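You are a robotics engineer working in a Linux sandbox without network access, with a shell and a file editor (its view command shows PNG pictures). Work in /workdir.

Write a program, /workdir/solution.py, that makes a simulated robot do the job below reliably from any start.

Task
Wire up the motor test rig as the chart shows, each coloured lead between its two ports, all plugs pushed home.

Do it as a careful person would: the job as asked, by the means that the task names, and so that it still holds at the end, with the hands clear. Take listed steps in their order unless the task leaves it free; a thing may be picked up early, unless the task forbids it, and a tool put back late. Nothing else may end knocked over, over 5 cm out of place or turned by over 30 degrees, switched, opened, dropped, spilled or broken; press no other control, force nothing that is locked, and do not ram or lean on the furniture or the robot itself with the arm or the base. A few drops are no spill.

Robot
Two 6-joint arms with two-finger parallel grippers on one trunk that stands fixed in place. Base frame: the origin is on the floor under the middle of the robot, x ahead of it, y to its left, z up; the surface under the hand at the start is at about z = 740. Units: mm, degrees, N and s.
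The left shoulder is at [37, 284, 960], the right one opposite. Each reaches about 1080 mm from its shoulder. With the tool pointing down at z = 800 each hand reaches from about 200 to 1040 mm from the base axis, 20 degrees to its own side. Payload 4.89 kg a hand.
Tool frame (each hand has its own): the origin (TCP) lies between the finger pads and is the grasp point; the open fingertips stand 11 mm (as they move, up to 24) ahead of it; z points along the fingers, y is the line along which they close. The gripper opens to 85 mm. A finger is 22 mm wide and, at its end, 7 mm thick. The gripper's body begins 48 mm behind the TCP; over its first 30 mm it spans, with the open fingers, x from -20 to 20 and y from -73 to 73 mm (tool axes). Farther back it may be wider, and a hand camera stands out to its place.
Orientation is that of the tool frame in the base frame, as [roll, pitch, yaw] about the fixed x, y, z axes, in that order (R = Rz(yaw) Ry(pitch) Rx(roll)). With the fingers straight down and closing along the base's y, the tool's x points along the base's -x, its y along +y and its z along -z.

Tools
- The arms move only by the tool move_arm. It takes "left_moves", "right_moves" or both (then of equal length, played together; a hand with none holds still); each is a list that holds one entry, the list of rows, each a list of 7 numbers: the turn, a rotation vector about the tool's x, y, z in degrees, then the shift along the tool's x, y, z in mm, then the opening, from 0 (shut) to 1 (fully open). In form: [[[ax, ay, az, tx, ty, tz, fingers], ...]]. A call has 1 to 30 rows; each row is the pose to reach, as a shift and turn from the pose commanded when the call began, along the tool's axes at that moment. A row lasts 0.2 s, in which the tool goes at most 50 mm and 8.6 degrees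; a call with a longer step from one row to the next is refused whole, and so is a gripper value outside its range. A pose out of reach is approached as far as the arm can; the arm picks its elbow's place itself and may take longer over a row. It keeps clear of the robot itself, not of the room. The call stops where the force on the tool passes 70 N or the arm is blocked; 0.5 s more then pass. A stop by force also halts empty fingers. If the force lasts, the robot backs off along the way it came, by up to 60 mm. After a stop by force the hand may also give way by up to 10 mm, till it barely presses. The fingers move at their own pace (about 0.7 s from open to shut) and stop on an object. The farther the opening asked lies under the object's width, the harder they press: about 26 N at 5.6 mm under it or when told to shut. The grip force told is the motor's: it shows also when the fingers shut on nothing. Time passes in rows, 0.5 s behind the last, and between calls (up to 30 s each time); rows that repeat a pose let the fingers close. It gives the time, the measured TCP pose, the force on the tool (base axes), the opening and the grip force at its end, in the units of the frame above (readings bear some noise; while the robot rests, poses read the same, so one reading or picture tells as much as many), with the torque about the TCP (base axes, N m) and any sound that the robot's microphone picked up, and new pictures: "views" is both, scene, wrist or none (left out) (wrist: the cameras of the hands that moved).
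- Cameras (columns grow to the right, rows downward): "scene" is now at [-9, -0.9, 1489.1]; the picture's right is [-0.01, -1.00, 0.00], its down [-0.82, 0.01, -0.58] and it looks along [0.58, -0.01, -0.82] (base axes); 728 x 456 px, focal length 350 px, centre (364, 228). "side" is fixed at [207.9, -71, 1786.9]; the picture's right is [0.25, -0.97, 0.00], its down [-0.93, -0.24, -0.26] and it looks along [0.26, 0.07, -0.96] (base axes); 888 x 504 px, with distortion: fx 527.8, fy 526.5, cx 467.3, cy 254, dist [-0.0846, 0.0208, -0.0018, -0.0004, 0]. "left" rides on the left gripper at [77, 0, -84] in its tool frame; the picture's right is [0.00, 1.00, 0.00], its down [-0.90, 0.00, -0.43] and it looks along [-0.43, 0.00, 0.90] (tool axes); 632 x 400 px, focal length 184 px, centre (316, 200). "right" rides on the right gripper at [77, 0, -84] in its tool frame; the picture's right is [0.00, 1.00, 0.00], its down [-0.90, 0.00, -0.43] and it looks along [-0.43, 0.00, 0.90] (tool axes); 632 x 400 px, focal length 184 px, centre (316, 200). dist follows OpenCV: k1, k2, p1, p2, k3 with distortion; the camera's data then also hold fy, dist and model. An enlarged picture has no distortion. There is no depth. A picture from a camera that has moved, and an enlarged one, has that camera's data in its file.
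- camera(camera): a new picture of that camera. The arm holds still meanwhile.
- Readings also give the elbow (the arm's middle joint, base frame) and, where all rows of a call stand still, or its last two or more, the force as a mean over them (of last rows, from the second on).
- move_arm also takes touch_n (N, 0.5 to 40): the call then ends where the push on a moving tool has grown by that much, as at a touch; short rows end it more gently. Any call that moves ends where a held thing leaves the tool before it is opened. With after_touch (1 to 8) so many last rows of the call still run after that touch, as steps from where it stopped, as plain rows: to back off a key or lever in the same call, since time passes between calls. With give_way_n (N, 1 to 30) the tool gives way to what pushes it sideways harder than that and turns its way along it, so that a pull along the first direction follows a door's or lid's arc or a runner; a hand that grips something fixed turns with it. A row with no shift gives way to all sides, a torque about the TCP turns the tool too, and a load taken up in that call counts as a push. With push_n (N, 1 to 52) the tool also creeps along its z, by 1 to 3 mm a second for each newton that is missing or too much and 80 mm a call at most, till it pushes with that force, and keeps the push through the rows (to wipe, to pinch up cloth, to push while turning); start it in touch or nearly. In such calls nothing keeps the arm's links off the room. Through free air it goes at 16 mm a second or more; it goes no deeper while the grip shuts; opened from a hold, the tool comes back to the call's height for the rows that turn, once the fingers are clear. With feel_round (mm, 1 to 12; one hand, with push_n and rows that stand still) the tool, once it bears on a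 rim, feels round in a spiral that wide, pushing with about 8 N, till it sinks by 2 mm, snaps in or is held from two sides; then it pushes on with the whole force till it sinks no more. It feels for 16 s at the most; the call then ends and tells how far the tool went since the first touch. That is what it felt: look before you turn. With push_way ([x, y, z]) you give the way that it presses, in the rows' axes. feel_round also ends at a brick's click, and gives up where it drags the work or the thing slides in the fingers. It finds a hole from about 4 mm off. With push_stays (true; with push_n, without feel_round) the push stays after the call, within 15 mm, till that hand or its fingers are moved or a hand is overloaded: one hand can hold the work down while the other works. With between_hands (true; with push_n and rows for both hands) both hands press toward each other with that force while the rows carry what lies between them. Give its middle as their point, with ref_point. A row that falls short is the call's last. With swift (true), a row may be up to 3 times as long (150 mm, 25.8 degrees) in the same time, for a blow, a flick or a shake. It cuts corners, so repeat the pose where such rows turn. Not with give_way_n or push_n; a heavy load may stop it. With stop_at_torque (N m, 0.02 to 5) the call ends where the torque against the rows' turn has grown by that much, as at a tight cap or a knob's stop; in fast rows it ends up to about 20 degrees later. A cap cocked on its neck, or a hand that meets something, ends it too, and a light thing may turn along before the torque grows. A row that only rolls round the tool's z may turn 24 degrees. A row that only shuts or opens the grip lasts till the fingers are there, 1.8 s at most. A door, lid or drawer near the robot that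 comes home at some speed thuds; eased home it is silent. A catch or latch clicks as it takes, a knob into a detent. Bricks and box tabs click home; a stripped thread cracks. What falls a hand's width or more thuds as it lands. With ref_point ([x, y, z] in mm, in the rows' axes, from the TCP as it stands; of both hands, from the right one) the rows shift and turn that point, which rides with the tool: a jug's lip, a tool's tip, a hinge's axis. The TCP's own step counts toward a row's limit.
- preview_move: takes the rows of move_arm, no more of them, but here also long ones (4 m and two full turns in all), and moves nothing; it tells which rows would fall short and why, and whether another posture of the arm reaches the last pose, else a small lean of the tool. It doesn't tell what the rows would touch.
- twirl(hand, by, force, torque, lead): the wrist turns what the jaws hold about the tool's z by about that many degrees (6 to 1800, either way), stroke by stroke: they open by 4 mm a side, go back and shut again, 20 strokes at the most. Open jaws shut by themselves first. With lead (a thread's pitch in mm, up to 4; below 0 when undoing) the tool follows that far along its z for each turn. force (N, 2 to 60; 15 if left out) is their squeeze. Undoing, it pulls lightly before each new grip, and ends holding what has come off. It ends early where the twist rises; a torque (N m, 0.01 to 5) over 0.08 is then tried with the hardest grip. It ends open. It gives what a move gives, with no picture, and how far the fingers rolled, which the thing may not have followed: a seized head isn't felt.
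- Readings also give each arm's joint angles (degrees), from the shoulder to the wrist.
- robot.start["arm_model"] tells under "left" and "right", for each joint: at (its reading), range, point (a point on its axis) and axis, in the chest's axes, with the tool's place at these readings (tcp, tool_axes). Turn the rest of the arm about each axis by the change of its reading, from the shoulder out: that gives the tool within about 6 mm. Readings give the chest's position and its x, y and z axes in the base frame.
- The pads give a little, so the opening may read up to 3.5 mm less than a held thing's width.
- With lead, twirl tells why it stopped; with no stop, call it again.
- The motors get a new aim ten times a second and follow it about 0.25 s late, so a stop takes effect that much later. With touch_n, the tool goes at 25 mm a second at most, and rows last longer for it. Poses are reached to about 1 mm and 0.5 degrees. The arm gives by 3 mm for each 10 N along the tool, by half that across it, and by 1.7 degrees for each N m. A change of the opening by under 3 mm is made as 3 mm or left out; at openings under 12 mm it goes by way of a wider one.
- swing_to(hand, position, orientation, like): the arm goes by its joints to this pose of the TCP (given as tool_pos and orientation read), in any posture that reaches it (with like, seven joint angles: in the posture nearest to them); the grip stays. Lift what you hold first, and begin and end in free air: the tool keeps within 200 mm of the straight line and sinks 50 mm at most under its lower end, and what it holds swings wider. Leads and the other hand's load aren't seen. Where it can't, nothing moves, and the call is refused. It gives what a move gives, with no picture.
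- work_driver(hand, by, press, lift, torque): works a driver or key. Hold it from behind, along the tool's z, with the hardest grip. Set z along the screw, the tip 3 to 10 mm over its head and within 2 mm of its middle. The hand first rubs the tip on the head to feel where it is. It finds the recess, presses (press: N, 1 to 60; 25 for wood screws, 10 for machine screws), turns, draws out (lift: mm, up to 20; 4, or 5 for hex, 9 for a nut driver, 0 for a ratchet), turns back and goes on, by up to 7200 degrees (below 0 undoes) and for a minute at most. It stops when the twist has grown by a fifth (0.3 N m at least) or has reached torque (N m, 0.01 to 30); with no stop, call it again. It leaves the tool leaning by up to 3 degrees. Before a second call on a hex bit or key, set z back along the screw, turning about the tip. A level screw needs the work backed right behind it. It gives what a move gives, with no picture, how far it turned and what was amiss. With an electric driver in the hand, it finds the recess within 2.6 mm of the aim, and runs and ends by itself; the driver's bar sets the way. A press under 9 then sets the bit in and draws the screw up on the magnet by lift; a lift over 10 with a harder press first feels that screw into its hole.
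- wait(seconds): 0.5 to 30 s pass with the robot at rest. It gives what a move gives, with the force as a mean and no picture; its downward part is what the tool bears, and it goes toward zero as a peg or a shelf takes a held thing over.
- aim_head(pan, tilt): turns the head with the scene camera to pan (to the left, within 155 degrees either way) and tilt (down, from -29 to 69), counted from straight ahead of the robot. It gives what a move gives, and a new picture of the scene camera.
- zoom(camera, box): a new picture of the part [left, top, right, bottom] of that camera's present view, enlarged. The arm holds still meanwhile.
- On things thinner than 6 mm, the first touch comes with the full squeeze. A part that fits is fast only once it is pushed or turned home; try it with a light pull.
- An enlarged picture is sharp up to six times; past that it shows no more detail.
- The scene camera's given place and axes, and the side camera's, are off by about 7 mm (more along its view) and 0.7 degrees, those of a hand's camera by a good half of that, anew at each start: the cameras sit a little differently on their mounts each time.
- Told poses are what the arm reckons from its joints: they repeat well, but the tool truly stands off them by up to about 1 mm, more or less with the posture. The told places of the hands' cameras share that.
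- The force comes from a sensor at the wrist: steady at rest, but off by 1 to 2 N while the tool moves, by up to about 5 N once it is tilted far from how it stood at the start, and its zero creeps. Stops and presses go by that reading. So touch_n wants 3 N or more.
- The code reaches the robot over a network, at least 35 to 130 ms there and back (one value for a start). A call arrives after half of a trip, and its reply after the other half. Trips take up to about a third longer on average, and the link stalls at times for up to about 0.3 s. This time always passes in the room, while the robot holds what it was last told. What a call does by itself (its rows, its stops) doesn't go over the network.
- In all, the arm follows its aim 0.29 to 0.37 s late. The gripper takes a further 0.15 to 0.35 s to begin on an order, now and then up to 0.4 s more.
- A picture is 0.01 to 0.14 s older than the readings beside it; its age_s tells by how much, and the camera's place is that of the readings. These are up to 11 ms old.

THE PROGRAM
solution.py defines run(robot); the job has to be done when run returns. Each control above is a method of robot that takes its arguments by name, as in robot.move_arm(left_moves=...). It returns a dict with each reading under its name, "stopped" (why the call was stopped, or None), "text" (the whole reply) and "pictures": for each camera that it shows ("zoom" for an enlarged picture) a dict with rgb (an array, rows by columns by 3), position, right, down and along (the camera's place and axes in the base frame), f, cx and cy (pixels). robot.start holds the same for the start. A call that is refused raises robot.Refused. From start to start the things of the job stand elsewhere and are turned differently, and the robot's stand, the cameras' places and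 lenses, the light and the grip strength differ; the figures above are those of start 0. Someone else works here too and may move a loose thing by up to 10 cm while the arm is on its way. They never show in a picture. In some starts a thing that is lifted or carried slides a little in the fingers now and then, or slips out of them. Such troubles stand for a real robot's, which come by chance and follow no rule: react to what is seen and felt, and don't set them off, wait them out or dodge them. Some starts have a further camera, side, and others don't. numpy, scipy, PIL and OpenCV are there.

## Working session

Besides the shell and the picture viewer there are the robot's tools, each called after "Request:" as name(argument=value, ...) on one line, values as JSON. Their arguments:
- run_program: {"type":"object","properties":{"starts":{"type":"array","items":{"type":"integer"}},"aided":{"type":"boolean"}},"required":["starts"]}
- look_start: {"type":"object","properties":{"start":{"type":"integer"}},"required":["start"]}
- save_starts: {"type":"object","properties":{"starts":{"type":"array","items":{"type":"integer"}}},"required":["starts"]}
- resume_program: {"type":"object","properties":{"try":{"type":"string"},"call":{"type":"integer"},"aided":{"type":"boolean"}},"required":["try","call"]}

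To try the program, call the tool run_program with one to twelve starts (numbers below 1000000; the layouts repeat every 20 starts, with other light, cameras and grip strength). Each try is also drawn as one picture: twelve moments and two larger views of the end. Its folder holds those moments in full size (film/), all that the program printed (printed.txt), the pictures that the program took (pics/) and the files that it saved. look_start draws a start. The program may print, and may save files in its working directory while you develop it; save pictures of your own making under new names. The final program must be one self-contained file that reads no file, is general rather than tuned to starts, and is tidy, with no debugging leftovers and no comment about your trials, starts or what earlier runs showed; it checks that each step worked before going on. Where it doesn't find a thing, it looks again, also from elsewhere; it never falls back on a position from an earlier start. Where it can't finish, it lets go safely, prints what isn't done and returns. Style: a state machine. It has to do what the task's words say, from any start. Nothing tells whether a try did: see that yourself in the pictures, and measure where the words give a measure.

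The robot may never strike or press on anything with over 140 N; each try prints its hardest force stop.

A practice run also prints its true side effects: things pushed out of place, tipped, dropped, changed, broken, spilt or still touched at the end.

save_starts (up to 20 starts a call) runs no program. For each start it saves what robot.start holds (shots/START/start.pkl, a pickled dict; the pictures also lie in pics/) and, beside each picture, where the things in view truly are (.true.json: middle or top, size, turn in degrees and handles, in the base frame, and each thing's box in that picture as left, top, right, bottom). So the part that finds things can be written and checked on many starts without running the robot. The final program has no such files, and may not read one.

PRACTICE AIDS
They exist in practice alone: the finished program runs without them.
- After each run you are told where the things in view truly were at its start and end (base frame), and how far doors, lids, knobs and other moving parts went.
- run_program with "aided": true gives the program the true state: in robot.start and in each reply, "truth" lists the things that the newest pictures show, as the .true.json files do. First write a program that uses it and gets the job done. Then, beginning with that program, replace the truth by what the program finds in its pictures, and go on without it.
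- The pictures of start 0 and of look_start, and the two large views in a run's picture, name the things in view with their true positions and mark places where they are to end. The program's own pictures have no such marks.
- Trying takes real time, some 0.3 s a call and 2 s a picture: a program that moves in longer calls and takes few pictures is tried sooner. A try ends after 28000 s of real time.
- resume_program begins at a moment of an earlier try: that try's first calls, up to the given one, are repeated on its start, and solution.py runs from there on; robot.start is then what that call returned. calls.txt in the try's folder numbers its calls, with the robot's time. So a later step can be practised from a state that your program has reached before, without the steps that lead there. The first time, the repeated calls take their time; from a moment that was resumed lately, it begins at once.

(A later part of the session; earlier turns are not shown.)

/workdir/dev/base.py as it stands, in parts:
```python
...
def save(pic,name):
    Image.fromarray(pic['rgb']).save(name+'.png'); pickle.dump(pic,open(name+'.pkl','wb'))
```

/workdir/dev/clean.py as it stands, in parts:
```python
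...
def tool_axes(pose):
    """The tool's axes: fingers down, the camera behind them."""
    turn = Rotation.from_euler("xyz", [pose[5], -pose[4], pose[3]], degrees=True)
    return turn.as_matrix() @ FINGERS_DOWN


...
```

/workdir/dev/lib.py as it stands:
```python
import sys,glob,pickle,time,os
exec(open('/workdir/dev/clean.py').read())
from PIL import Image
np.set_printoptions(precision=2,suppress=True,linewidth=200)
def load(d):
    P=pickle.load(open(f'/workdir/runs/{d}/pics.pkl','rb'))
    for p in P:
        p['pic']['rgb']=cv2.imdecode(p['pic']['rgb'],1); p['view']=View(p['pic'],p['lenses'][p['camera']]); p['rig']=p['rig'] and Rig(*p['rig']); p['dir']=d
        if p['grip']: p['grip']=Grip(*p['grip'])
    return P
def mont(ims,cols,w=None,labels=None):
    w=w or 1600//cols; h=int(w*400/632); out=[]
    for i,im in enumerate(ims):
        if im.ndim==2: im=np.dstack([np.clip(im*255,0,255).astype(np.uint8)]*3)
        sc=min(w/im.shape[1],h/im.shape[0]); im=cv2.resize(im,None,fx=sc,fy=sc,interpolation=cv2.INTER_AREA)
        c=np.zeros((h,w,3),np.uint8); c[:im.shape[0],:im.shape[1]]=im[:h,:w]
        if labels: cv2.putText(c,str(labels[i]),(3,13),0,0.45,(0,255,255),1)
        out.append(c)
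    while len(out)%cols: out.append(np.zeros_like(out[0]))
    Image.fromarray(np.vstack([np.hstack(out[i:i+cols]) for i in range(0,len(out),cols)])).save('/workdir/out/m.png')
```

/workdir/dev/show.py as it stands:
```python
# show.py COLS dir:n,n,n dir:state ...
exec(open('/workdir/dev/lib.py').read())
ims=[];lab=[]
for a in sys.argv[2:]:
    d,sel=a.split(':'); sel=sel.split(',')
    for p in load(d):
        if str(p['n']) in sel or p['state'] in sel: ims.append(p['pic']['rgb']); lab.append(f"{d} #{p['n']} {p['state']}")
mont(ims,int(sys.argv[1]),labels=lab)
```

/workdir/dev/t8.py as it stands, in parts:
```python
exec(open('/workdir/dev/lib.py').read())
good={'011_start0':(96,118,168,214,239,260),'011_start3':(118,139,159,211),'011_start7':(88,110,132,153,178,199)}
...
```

```bash
cd /workdir && grep -v "^  #" runs/012_start0/log.txt | head -120
```

```text
SURVEY
CALIBRATE
LOOK
   rig [564.4   4.4  -2.2] r(198,149,19|0.95) r(150,132,19|0.94) g(-317,-50,17|0.93) g(-270,-35,17|0.90) b(113,64,4|0.96) b(63,61,5|0.95) y(-168,102,18|0.87) y(-121,117,18|0.87) w(-75,83,16|0.89) w(-26,97,16|0.89)
CHECK
   seats -3.0|0.00 -3.0|0.00 -3.0|0.00 -3.0|0.00 -3.0|0.00 -3.0|0.00 -3.0|0.00 9.5|0.00 -3.0|0.00 7.2|0.00
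PLAN
   grasp? (26, array([ 0., 15.]), '', 0.0, 0.87)
   grasp? (26, array([ 0., 15.]), '', 0.0, 0.87)
   job yellow None (np.float64(300.0), np.float64(100.0)) fly [-168.1  101.6  746.5]
GRASP
   grasp? (26, array([ 0., 15.]), '', 0.0, 0.87)
   grasp? (26, array([ 0., 15.]), '', 0.0, 1.0)
   grip [-2.5 -0.  22.5] 15.0
CARRY
LAY
LOOK
   rig [564.4   4.4  -2.2] r(197,149,19|0.95) r(150,132,19|0.94) g(-317,-50,17|0.92) g(-270,-35,17|0.91) b(113,64,4|0.96) b(63,60,5|0.95) y(474,104,36|0.91) y(306,95,-17|0.76) w(-26,97,16|0.89) w(-75,83,16|0.89)
CHECK
   seats -3.0|0.00 -3.0|0.00 -3.0|0.00 -3.0|0.00 -3.0|0.00 -3.0|0.00 -3.0|0.00 10.0|0.00 -3.0|0.00 8.5|0.01
PLAN
   grasp? (26, array([ 0., 15.]), '', 0.0, 0.89)
   grasp? (26, array([ 0., 15.]), '', 0.0, 0.89)
   job white 9 None  [-74.6  83.1 746.5]
GRASP
   grasp? (26, array([ 0., 15.]), '', 0.0, 0.89)
   grasp? (26, array([ 0., 15.]), '', 0.0, 0.94)
   grip [-2.6  0.  21.3] 15.0
CARRY
ALIGN
   held [-3.   1.  21.3] 14.5 score 0.79
   grip [-3.   1.  21.3] 14.5
   hole off [-0.1 -0.5  0. ]
INSERT
   push (9, 10) depth 2.0 
   push (20.0, 24) depth 15.0 snap
LOOK
   rig [564.4   4.4  -2.2] r(197,149,19|0.96) r(150,132,19|0.94) g(-317,-50,17|0.93) g(-270,-35,17|0.90) b(113,64,4|0.97) b(63,60,4|0.95) y(474,104,36|0.89) y(306,95,-17|0.76) w(-45,100,58|0.91)
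CHECK
   seats -3.0|0.00 -3.0|0.00 -3.0|0.00 -3.0|0.00 -3.0|0.00 -3.0|0.00 -3.0|0.00 9.8|0.00 -3.0|0.00 0.2|0.92
PLAN
   grasp? (26, array([ 0., 15.]), '', 0.0, 0.91)
   job white 7 None  [-45.4 100.2 746.5]
GRASP
   grasp? (26, array([ 0., 15.]), '', 0.0, 0.91)
   grasp? (26, array([ 0., 15.]), '', 0.0, 0.83)
   grip [-2.7  0.  22.3] 15.0
CARRY
ALIGN
   held [ 0.5 -1.4 19.6] 8.0 score 0.44
   grip [-2.7  0.  22.3] 15.0
   hole off [-0.3 -0.2  0. ]
INSERT
   push (9, 10) depth 7.1 
   push (20.0, 24) depth 15.0 
LOOK
   rig [564.4   4.4  -2.2] r(197,149,19|0.95) r(150,132,19|0.94) g(-317,-50,17|0.93) g(-270,-35,17|0.91) b(113,64,4|0.96) b(63,61,5|0.95) y(474,104,36|0.89) y(306,95,-16|0.76) w(-112,26,14|0.73)
CHECK
   seats -3.0|0.00 -3.0|0.00 -3.0|0.00 -3.0|0.00 -3.0|0.00 -3.0|0.00 -3.0|0.00 8.0|0.11 -3.0|0.00 0.8|0.92
PLAN
   grasp? (28, array([-12.,  15.]), '', 0.15, 0.73)
   job white 7 None  [-112.4   25.7  746.5]
GRASP
   grasp? (28, array([-12.,  15.]), '', 0.15, 0.73)
   grasp? (26, array([ 0., 27.]), '', 0.2, 0.88)
   grasp? (26, array([ 0., 27.]), '', 0.21, 0.72)
   grip [-1.6  0.  25.1] 27.0
CARRY
ALIGN
   held [-3.2  2.6 18.8] 52.0 score 0.35
   grip [-1.6  0.  25.1] 27.0
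   hole off [-0.1 -0.3  0. ]
INSERT
   push (9, 10) depth 0.5 
SETBACK the white plug did not find its port
RECOVER
LAY
LOOK
   rig [564.4   4.4  -2.2] r(198,149,19|0.95) r(150,132,19|0.94) g(-317,-50,17|0.93) g(-270,-35,17|0.90) b(113,64,4|0.97) b(63,61,4|0.95) y(474,104,36|0.90) y(306,95,-17|0.76) w(-68,129,43|0.88)
CHECK
   seats -3.0|0.00 -3.0|0.00 -3.0|0.00 -3.0|0.00 -3.0|0.00 -3.0|0.00 -3.0|0.00 10.0|0.00 -3.0|0.00 0.5|0.93
PLAN
   grasp? (26, array([ 0., 15.]), '', 0.0, 0.88)
   job white 7 None  [-68.  128.8 746.5]
GRASP
   grasp? (26, array([ 0., 15.]), '', 0.0, 0.88)
   grasp? (26, array([ 0., 15.]), '', 0.0, 0.83)
   grip [-3.   0.  21.3] 15.0
CARRY
ALIGN
   held [-5.7  2.2 21.4] 13.0 score 0.53
   grip [-3.   0.  21.3] 15.0
   hole off [-0.  -0.2  0. ]
INSERT
   push (9, 10) depth 5.0 
   push (20.0, 24) depth 8.0 
LOOK
   rig [564.4   4.4  -2.2] r(198,149,19|0.95) r(150,132,19|0.94) g(-317,-50,17|0.93) g(-270,-35,17|0.90) b(113,64,4|0.96) b(63,61,5|0.95) y(474,104,36|0.90) y(306,95,-17|0.76) w(-117,26,-5|0.75)
CHECK
   seats -3.0|0.00 -3.0|0.00 -3.0|0.00 -3.0|0.00 -3.0|0.00 -3.0|0.00 -3.0|0.00 14.8|0.21 -3.0|0.00 0.5|0.92
PLAN
   grasp? (26, array([ 0., 15.]), '', 0.07, 0.75)
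   job white 7 None  [-116.7   25.5  746.5]
GRASP
   grasp? (26, array([ 0., 15.]), '', 0.07, 0.75)
   grasp? (26, array([ 0., 15.]), '', 0.0, 0.94)
   grip [-2.2 -0.  22.3] 15.0
CARRY
ALIGN
   held [-0.5  1.  17.8] 0.0 score 0.60
SETBACK the white plug sits askew in the fingers
RECOVER
LAY
LOOK
   rig [564.4   4.4  -2.2] r(197,149,19|0.95) r(150,132,19|0.94) g(-317,-50,17|0.93) g(-270,-35,17|0.90) b(113,64,4|0.97) b(63,60,4|0.95) y(474,104,36|0.90) y(306,95,-16|0.76) w(-36,106,37|0.84)
CHECK
   seats -3.0|0.00 -3.0|0.00 -3.0|0.00 -3.0|0.00 -3.0|0.00 -3.0|0.00 -3.0|0.00 9.8|0.00 -3.0|0.00 0.5|0.93
PLAN
   grasp? (26, array([ 0., 15.]), '', 0.0, 0.84)
   job white 7 None  [-35.8 106.2 746.5]
```

```bash
cd /workdir && sed -n 60,135p runs/012_start0/log.txt | cut -c1-220
```

```text
   grasp? (26, array([ 0., 15.]), '', 0.0, 0.89)
   job white 9 None  [-74.6  83.1 746.5]
GRASP
   grasp? (26, array([ 0., 15.]), '', 0.0, 0.89)
  #39 t=73.5 r n=14  [-77.8  91.5 826.3] F [-1.2, -0.6, -0.4] w 26.0 0.0  
  #40 zoom right
   grasp? (26, array([ 0., 15.]), '', 0.0, 0.94)
  #41 t=74.8 r n=1  [-76.1  92.1 827.3] F [-0.1, -0.2, -0.6] w 26.0 0.0  
  #42 t=76.2 r n=3  [-76.   92.5 789. ] F [-0.3, -1.0, -1.0] w 26.0 0.1  
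  #43 t=78.1 r n=6 {'touch_n': 6} [-76.6  92.4 766.3] F [-1.0, -0.1, -0.6] w 26.0 0.0  
  #44 t=80.1 r n=4  [-76.6  92.5 766.4] F [-1.1, -0.3, 0.1] w 13.7 25.5  
   grip [-2.6  0.  21.3] 15.0
CARRY
  #45 t=81.8 r n=5  [-74.5  93.4 856.9] F [-1.1, -1.0, -1.4] w 13.7 25.7  
  #46 t=83.4 r n=4  [-150.7  117.5  856.5] F [-0.8, -0.7, -1.8] w 13.7 25.5  
ALIGN
  #47 t=84.7 r n=3  [-149.6  133.4  811. ] F [-0.7, -0.8, -0.9] w 13.7 26.2  
  #48 zoom right
   held [-3.   1.  21.3] 14.5 score 0.79
  #49 t=87.0 r n=6  [-170.5   55.3  882.2] F [-1.0, -0.1, -1.1] w 13.7 25.6  
  #50 zoom right
   grip [-3.   1.  21.3] 14.5
   hole off [-0.1 -0.5  0. ]
INSERT
  #51 t=89.5 r n=8  [-200.6   43.4  801.8] F [-1.1, -0.9, -0.7] w 13.7 26.0  
  #52 t=90.5 r n=1  [-201.5   43.8  801.5] F [-1.2, -0.8, -0.6] w 13.7 25.9  
  #53 t=92.9 r n=9 {'touch_n': 10} [-201.3   34.6  801.5] F [-1.1, -0.3, -1.1] w 13.7 26.2 stopped in row 9 (right hand): the force on the tool changed by as much as was asked; the commanded pose now lies on the row's li
   push (9, 10) depth 2.0 
  #54 t=96.5 r n=3 {'push_n': 12, 'feel_round': 6} [-200.3   25.9  803.3] F [-2.2, -1.4, 0.1] w 13.7 26.2 stopped in row 3 (right hand): it sank and bears again, or is held from two sides; the commanded pose is now the m
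  #55 t=98.4 r n=5 {'touch_n': 24} [-200.4   21.   802.9] F [7.2, -0.9, -5.1] w 13.7 26.0 stopped in row 5 (right hand): the force on the tool changed by as much as was asked; the commanded pose now lies on the row's lin
   push (20.0, 24) depth 15.0 snap
  #56 t=100.8 r n=4  [-200.4   21.1  802.9] F [-1.8, -0.8, -1.1] w 22.4 0.1  
  #57 t=102.6 r n=5  [-200.6   35.1  862.6] F [-0.2, -0.7, -0.9] w 22.4 0.0  
LOOK
  #58 t=105.5 r n=11  [-360.7  169.5 1181.1] F [-0.4, -0.4, -0.1] w 22.4 0.0  
  #59 zoom scene
   rig [564.4   4.4  -2.2] r(197,149,19|0.96) r(150,132,19|0.94) g(-317,-50,17|0.93) g(-270,-35,17|0.90) b(113,64,4|0.97) b(63,60,4|0.95) y(474,104,36|0.89) y(306,95,-17|0.76) w(-45,100,58|0.91)
CHECK
  #60 zoom scene
   seats -3.0|0.00 -3.0|0.00 -3.0|0.00 -3.0|0.00 -3.0|0.00 -3.0|0.00 -3.0|0.00 9.8|0.00 -3.0|0.00 0.2|0.92
PLAN
   grasp? (26, array([ 0., 15.]), '', 0.0, 0.91)
   job white 7 None  [-45.4 100.2 746.5]
GRASP
   grasp? (26, array([ 0., 15.]), '', 0.0, 0.91)
  #61 t=110.1 r n=14  [-54.  104.7 825.7] F [-0.8, -0.3, 0.9] w 26.4 0.1  
  #62 zoom right
   grasp? (26, array([ 0., 15.]), '', 0.0, 0.83)
  #63 t=111.3 r n=1  [-52.2 105.4 826.8] F [-0.5, -0.5, 0.1] w 26.4 0.0  
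  #64 t=112.7 r n=3  [-51.9 106.4 789.2] F [-1.1, -0.4, 0.5] w 26.4 0.1  
  #65 t=114.6 r n=6 {'touch_n': 6} [-52.6 105.3 767.3] F [-0.7, -0.6, 0.0] w 26.4 0.0  
  #66 t=116.8 r n=4  [-52.6 106.1 767.4] F [-0.5, -0.2, -0.1] w 13.7 25.9  
   grip [-2.7  0.  22.3] 15.0
CARRY
  #67 t=119.3 r n=9  [-44.8 109.2 857. ] F [-0.2, -0.6, -1.4] w 14.4 25.2  
  #68 t=120.3 r n=1  [-60.7 118.4 856.9] F [-1.0, -0.4, -0.7] w 14.1 26.1  
ALIGN
  #69 t=121.8 r n=3  [-59.6 133.3 812.6] F [-0.8, -0.5, -1.1] w 14.1 26.0  
  #70 zoom right
   held [ 0.5 -1.4 19.6] 8.0 score 0.44
  #71 t=124.0 r n=6  [-80.2  55.1 883.8] F [-0.6, -0.1, -1.2] w 14.1 26.1  
  #72 zoom right
   grip [-2.7  0.  22.3] 15.0
   hole off [-0.3 -0.2  0. ]
INSERT
  #73 t=126.6 r n=8  [-109.8   44.5  802.4] F [-0.2, -0.8, -0.9] w 14.1 25.8  
  #74 t=127.6 r n=1  [-109.8   44.5  802.4] F [-0.5, -0.8, -1.2] w 14.1 26.3  
  #75 t=130.1 r n=9 {'touch_n': 10} [-109.9   29.8  801. ] F [-7.2, 0.4, -1.8] w 14.1 25.7  
   push (9, 10) depth 7.1 
  #76 t=132.3 r n=7 {'touch_n': 24} [-110.6   21.7  799.5] F [-18.6, -2.1, -2.4] w 13.7 26.1  
   push (20.0, 24) depth 15.0 
  #77 t=133.4 r n=2  [-111.5   21.8  800.6] F [-1.0, -0.5, 0.1] w 13.7 26.1  
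  #78 t=135.2 r n=4  [-111.6   21.7  799.6] F [-0.5, -0.6, -1.3] w 22.4 0.0  
  #79 t=136.9 r n=5  [-111.4   31.7  859.7] F [-1.0, 0.2, -0.7] w 22.4 0.0  
LOOK
  #80 t=140.3 r n=13  [-359.7  172.6 1180.1] F [-0.5, -0.6, 0.2] w 22.4 0.1  
```

```bash
cd /workdir && python dev/show.py 4 012_start0:59,62,70,72,81,82 012_start0:$(grep -E "zoom" runs/012_start0/log.txt | awk '{print $1}' | tr -d '#' | awk '$1>82 && $1<165' | paste -sd,)
```

```text
(no output)
```

View /workdir/out/m.png

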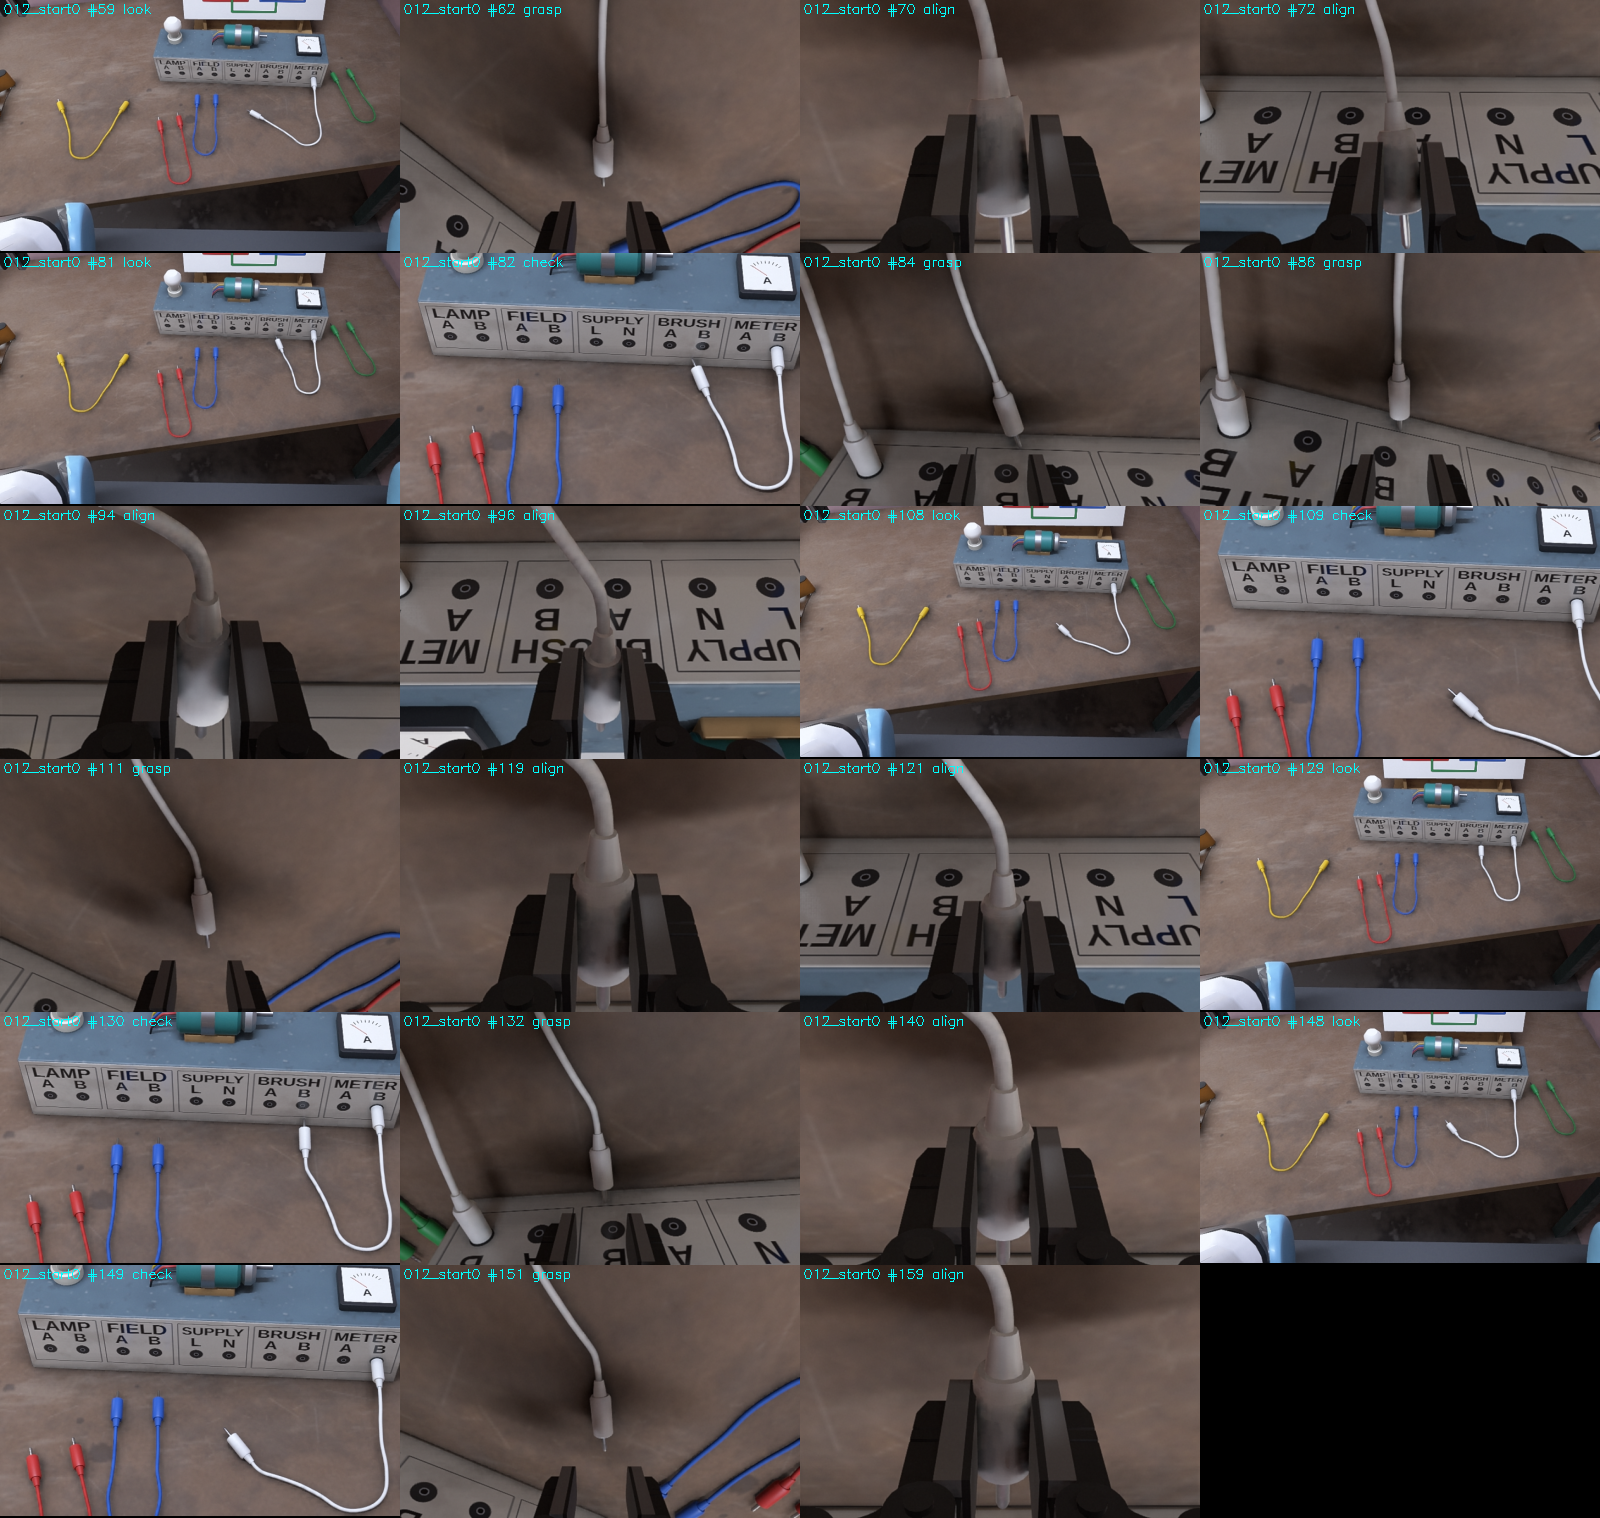

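```bash
cd /workdir && cat > dev/t9.py <<'EOF'
exec(open('/workdir/dev/lib.py').read())
ims=[];lab=[]
for a in sys.argv[1:]:
    d,sel=a.split(':'); sel=sel.split(',')
    for p in load(d):
        if str(p['n']) in sel:
            im=np.clip(255*(p['pic']['rgb']/255.)**0.7,0,255).astype(np.uint8)[:,196:436]
            ims.append(cv2.resize(im,None,fx=1.3,fy=1.3)); cv2.putText(ims[-1],f"{d[4:]} {p['n']}",(2,12),0,0.45,(0,255,255),1)
            T=[t for t in p['truth'] or [] if t['name'].startswith(p['colour']) and 'plug' in t['name']]
            ax=tool_axes(p['pose'])
            for t in T:
                m=np.array(t['middle']); 
                if np.linalg.norm(m-p['pose'][:3])<60: print(d,p['n'],'tool',ax.T@(m-p['pose'][:3]),'grip',p['grip'].offset,'pose',p['pose'][3:],{k:v for k,v in t.items() if k not in('name','middle','box')})
while len(ims)%5: ims.append(ims[0]*0)
Image.fromarray(np.vstack([np.hstack(ims[i:i+5]) for i in range(0,len(ims),5)])).save('out/m.png')
EOF
python dev/t9.py 012_start0:48,70,94,119,140,159 011_start0:147,168 011_start3:184,94
```

```text
Traceback (most recent call last):
  File "/workdir/dev/t9.py", line 12, in <module>
    m=np.array(t['middle']);
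               ~^^^^^^^^^^
KeyError: 'middle'
```

View /workdir/out/m.png

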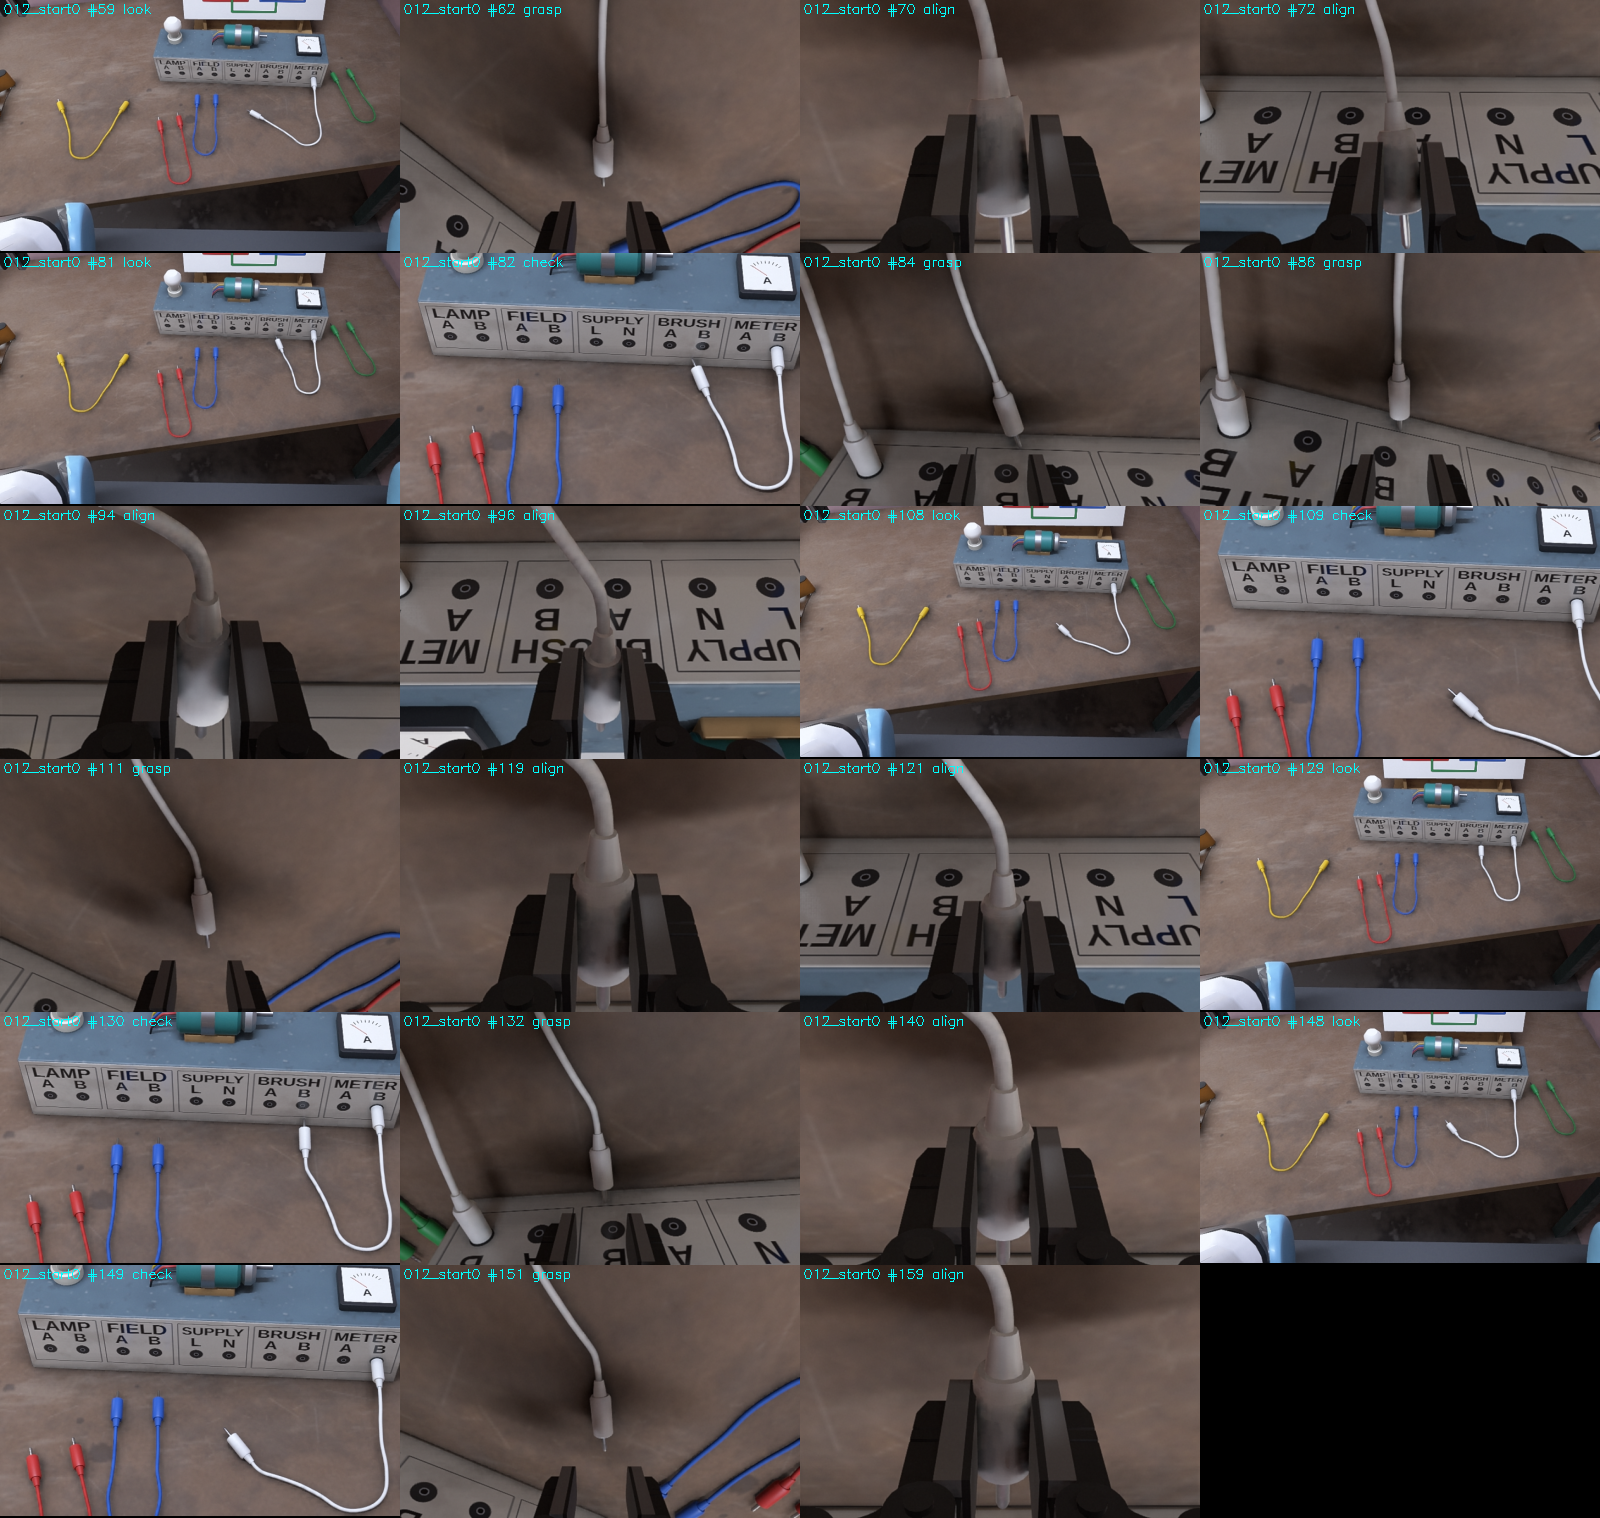

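```bash
cd /workdir && python - <<'EOF'
exec(open('/workdir/dev/lib.py').read())
for p in load('012_start0'):
    if p['n'] in (70,159,151): print(p['n'],p['truth'])
EOF
```

```text
70 [{'name': 'yellow test lead', 'centre': [391.0, 388.0, 743.0], 'corners': [[341.0, 407.0, 742.0], [343.0, 361.0, 742.0], [458.0, 318.0, 750.0], [459.0, 468.0, 747.0]], 'top_z': 750.0}, {'name': 'yellow plug', 'centre': [480.0, 482.0, 747.0], 'size': [13.0, 13.0, 51.0], 'yaw': -56.0, 'tilt': 90, 'foot_top_z': [740.0, 753.0]}, {'name': 'yellow plug', 'centre': [483.0, 311.0, 748.0], 'size': [13.0, 13.0, 51.0], 'yaw': -106.0, 'tilt': 84, 'foot_top_z': [739.0, 757.0]}, {'name': 'red test lead', 'centre': [338.0, 154.0, 743.0], 'corners': [[278.0, 154.0, 742.0], [287.0, 118.0, 742.0], [416.0, 152.0, 747.0], [401.0, 200.0, 747.0]], 'top_z': 747.0}, {'name': 'red plug', 'centre': [425.0, 207.0, 747.0], 'size': [13.0, 13.0, 51.0], 'yaw': -73.0, 'tilt': 90, 'foot_top_z': [740.0, 753.0]}, {'name': 'red plug', 'centre': [440.0, 159.0, 747.0], 'size': [13.0, 13.0, 51.0], 'yaw': -73.0, 'tilt': 90, 'foot_top_z': [740.0, 753.0]}, {'name': 'green test lead', 'centre': [504.0, -318.0, 743.0], 'corners': [[450.0, -309.0, 742.0], [458.0, -352.0, 742.0], [582.0, -322.0, 747.0], [568.0, -274.0, 747.0]], 'top_z': 747.0}, {'name': 'green plug', 'centre': [593.0, -267.0, 747.0], 'size': [13.0, 13.0, 51.0], 'yaw': -74.0, 'tilt': 90, 'foot_top_z': [740.0, 753.0]}, {'name': 'green plug', 'centre': [606.0, -315.0, 747.0], 'size': [13.0, 13.0, 51.0], 'yaw': -74.0, 'tilt': 90, 'foot_top_z': [740.0, 753.0]}, {'name': 'blue test lead', 'centre': [409.0, 90.0, 743.0], 'corners': [[356.0, 107.0, 742.0], [353.0, 71.0, 742.0], [484.0, 68.0, 747.0], [482.0, 118.0, 747.0]], 'top_z': 747.0}, {'name': 'blue plug', 'centre': [507.0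, 119.0, 747.0], 'size': [13.0, 13.0, 51.0], 'yaw': -88.0, 'tilt': 90, 'foot_top_z': [740.0, 753.0]}, {'name': 'blue plug', 'centre': [509.0, 69.0, 747.0], 'size': [13.0, 13.0, 51.0], 'yaw': -88.0, 'tilt': 90, 'foot_top_z': [740.0, 753.0]}, {'name': 'white test lead', 'centre': [417.0, -146.0, 758.0], 'corners': [[369.0, -138.0, 742.0], [403.0, -188.0, 758.0], [520.0, -195.0, 782.0], [422.0, -53.0, 773.0]], 'top_z': 782.0}, {'name': 'white plug', 'centre': [441.0, -52.0, 790.0], 'size': [13.0, 13.0, 51.0], 'yaw': -98.0, 'tilt': 131, 'foot_top_z': [767.0, 813.0]}, {'name': 'white plug', 'centre': [545.0, -196.0, 782.0], 'size': [13.0, 13.0, 51.0], 'yaw': -93.0, 'tilt': 90, 'foot_top_z': [775.0, 789.0]}, {'name': 'motor test rig', 'centre': [619.0, 2.0, 830.0], 'size': [460.0, 110.0, 179.0], 'yaw': -92.0, 'tilt': 0, 'foot_top_z': [740.0, 919.0]}]
151 [{'name': 'yellow test lead', 'centre': [391.0, 388.0, 743.0], 'corners': [[341.0, 407.0, 742.0], [343.0, 361.0, 742.0], [458.0, 318.0, 750.0], [459.0, 468.0, 747.0]], 'top_z': 750.0}, {'name': 'yellow plug', 'centre': [480.0, 482.0, 747.0], 'size': [13.0, 13.0, 51.0], 'yaw': -56.0, 'tilt': 90, 'foot_top_z': [740.0, 753.0]}, {'name': 'yellow plug', 'centre': [483.0, 311.0, 748.0], 'size': [13.0, 13.0, 51.0], 'yaw': -106.0, 'tilt': 84, 'foot_top_z': [739.0, 757.0]}, {'name': 'red test lead', 'centre': [338.0, 154.0, 743.0], 'corners': [[278.0, 154.0, 742.0], [287.0, 118.0, 742.0], [416.0, 152.0, 747.0], [401.0, 200.0, 747.0]], 'top_z': 747.0}, {'name': 'red plug', 'centre': [425.0, 207.0, 747.0], 'size': [13.0, 13.0, 51.0], 'yaw': -73.0, 'tilt': 90, 'foot_top_z': [740.0, 753.0]}, {'name': 'red plug', 'centre': [440.0, 159.0, 747.0], 'size': [13.0, 13.0, 51.0], 'yaw': -73.0, 'tilt': 90, 'foot_top_z': [740.0, 753.0]}, {'name': 'green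 test lead', 'centre': [504.0, -318.0, 743.0], 'corners': [[450.0, -309.0, 742.0], [458.0, -352.0, 742.0], [582.0, -322.0, 747.0], [568.0, -274.0, 747.0]], 'top_z': 747.0}, {'name': 'green plug', 'centre': [593.0, -267.0, 747.0], 'size': [13.0, 13.0, 51.0], 'yaw': -74.0, 'tilt': 90, 'foot_top_z': [740.0, 753.0]}, {'name': 'green plug', 'centre': [606.0, -315.0, 747.0], 'size': [13.0, 13.0, 51.0], 'yaw': -74.0, 'tilt': 90, 'foot_top_z': [740.0, 753.0]}, {'name': 'blue test lead', 'centre': [409.0, 90.0, 743.0], 'corners': [[356.0, 107.0, 742.0], [353.0, 71.0, 742.0], [484.0, 68.0, 747.0], [482.0, 118.0, 747.0]], 'top_z': 747.0}, {'name': 'blue plug', 'centre': [507.0, 119.0, 747.0], 'size': [13.0, 13.0, 51.0], 'yaw': -88.0, 'tilt': 90, 'foot_top_z': [740.0, 753.0]}, {'name': 'blue plug', 'centre': [509.0, 69.0, 747.0], 'size': [13.0, 13.0, 51.0], 'yaw': -88.0, 'tilt': 90, 'foot_top_z': [740.0, 753.0]}, {'name': 'white test lead', 'centre': [424.0, -149.0, 754.0], 'corners': [[377.0, -144.0, 744.0], [400.0, -192.0, 749.0], [520.0, -195.0, 782.0], [437.0, -42.0, 745.0]], 'top_z': 782.0}, {'name': 'white plug', 'centre': [456.0, -26.0, 751.0], 'size': [13.0, 13.0, 51.0], 'yaw': -50.0, 'tilt': 103, 'foot_top_z': [738.0, 763.0]}, {'name': 'white plug', 'centre': [545.0, -196.0, 782.0], 'size': [13.0, 13.0, 51.0], 'yaw': -92.0, 'tilt': 90, 'foot_top_z': [775.0, 789.0]}, {'name': 'motor test rig', 'centre': [619.0, 2.0, 830.0], 'size': [460.0, 110.0, 179.0], 'yaw': -92.0, 'tilt': 0, 'foot_top_z': [740.0, 919.0]}]
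159 [{'name': 'yellow test lead', 'centre': [391.0, 388.0, 743.0], 'corners': [[341.0, 407.0, 742.0], [343.0, 361.0, 742.0], [458.0, 318.0, 750.0], [459.0, 468.0, 747.0]], 'top_z': 750.0}, {'name': 'yellow plug', 'centre': [480.0, 482.0, 747.0], 'size': [13.0, 13.0, 51.0], 'yaw': -56.0, 'tilt': 90, 'foot_top_z': [740.0, 753.0]}, {'name': 'yellow plug', 'centre': [483.0, 311.0, 748.0], 'size': [13.0, 13.0, 51.0], 'yaw': -106.0, 'tilt': 84, 'foot_top_z': [739.0, 757.0]}, {'name': 'red test lead', 'centre': [338.0, 154.0, 743.0], 'corners': [[278.0, 154.0, 742.0], [287.0, 118.0, 742.0], [416.0, 152.0, 747.0], [401.0, 200.0, 747.0]], 'top_z': 747.0}, {'name': 'red plug', 'centre': [425.0, 207.0, 747.0], 'size': [13.0, 13.0, 51.0], 'yaw': -73.0, 'tilt': 90, 'foot_top_z': [740.0, 753.0]}, {'name': 'red plug', 'centre': [440.0, 159.0, 747.0], 'size': [13.0, 13.0, 51.0], 'yaw': -73.0, 'tilt': 90, 'foot_top_z': [740.0, 753.0]}, {'name': 'green test lead', 'centre': [504.0, -318.0, 743.0], 'corners': [[450.0, -309.0, 742.0], [458.0, -352.0, 742.0], [582.0, -322.0, 747.0], [568.0, -274.0, 747.0]], 'top_z': 747.0}, {'name': 'green plug', 'centre': [593.0, -267.0, 747.0], 'size': [13.0, 13.0, 51.0], 'yaw': -74.0, 'tilt': 90, 'foot_top_z': [740.0, 753.0]}, {'name': 'green plug', 'centre': [606.0, -315.0, 747.0], 'size': [13.0, 13.0, 51.0], 'yaw': -74.0, 'tilt': 90, 'foot_top_z': [740.0, 753.0]}, {'name': 'blue test lead', 'centre': [409.0, 90.0, 743.0], 'corners': [[356.0, 107.0, 742.0], [353.0, 71.0, 742.0], [484.0, 68.0, 747.0], [482.0, 118.0, 747.0]], 'top_z': 747.0}, {'name': 'blue plug', 'centre': [507.0, 119.0, 747.0], 'size': [13.0, 13.0, 51.0], 'yaw': -88.0, 'tilt': 90, 'foot_top_z': [740.0, 753.0]}, {'name': 'blue plug', 'centre': [509.0, 69.0, 747.0], 'size': [13.0, 13.0, 51.0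], 'yaw': -88.0, 'tilt': 90, 'foot_top_z': [740.0, 753.0]}, {'name': 'white test lead', 'centre': [410.0, -146.0, 777.0], 'corners': [[360.0, -135.0, 776.0], [401.0, -187.0, 768.0], [520.0, -195.0, 782.0], [410.0, -50.0, 790.0]], 'top_z': 790.0}, {'name': 'white plug', 'centre': [435.0, -51.0, 796.0], 'size': [13.0, 13.0, 51.0], 'yaw': -92.0, 'tilt': 102, 'foot_top_z': [783.0, 808.0]}, {'name': 'white plug', 'centre': [545.0, -196.0, 782.0], 'size': [13.0, 13.0, 51.0], 'yaw': -92.0, 'tilt': 90, 'foot_top_z': [775.0, 789.0]}, {'name': 'motor test rig', 'centre': [619.0, 2.0, 830.0], 'size': [460.0, 110.0, 179.0], 'yaw': -92.0, 'tilt': 0, 'foot_top_z': [740.0, 919.0]}]
```

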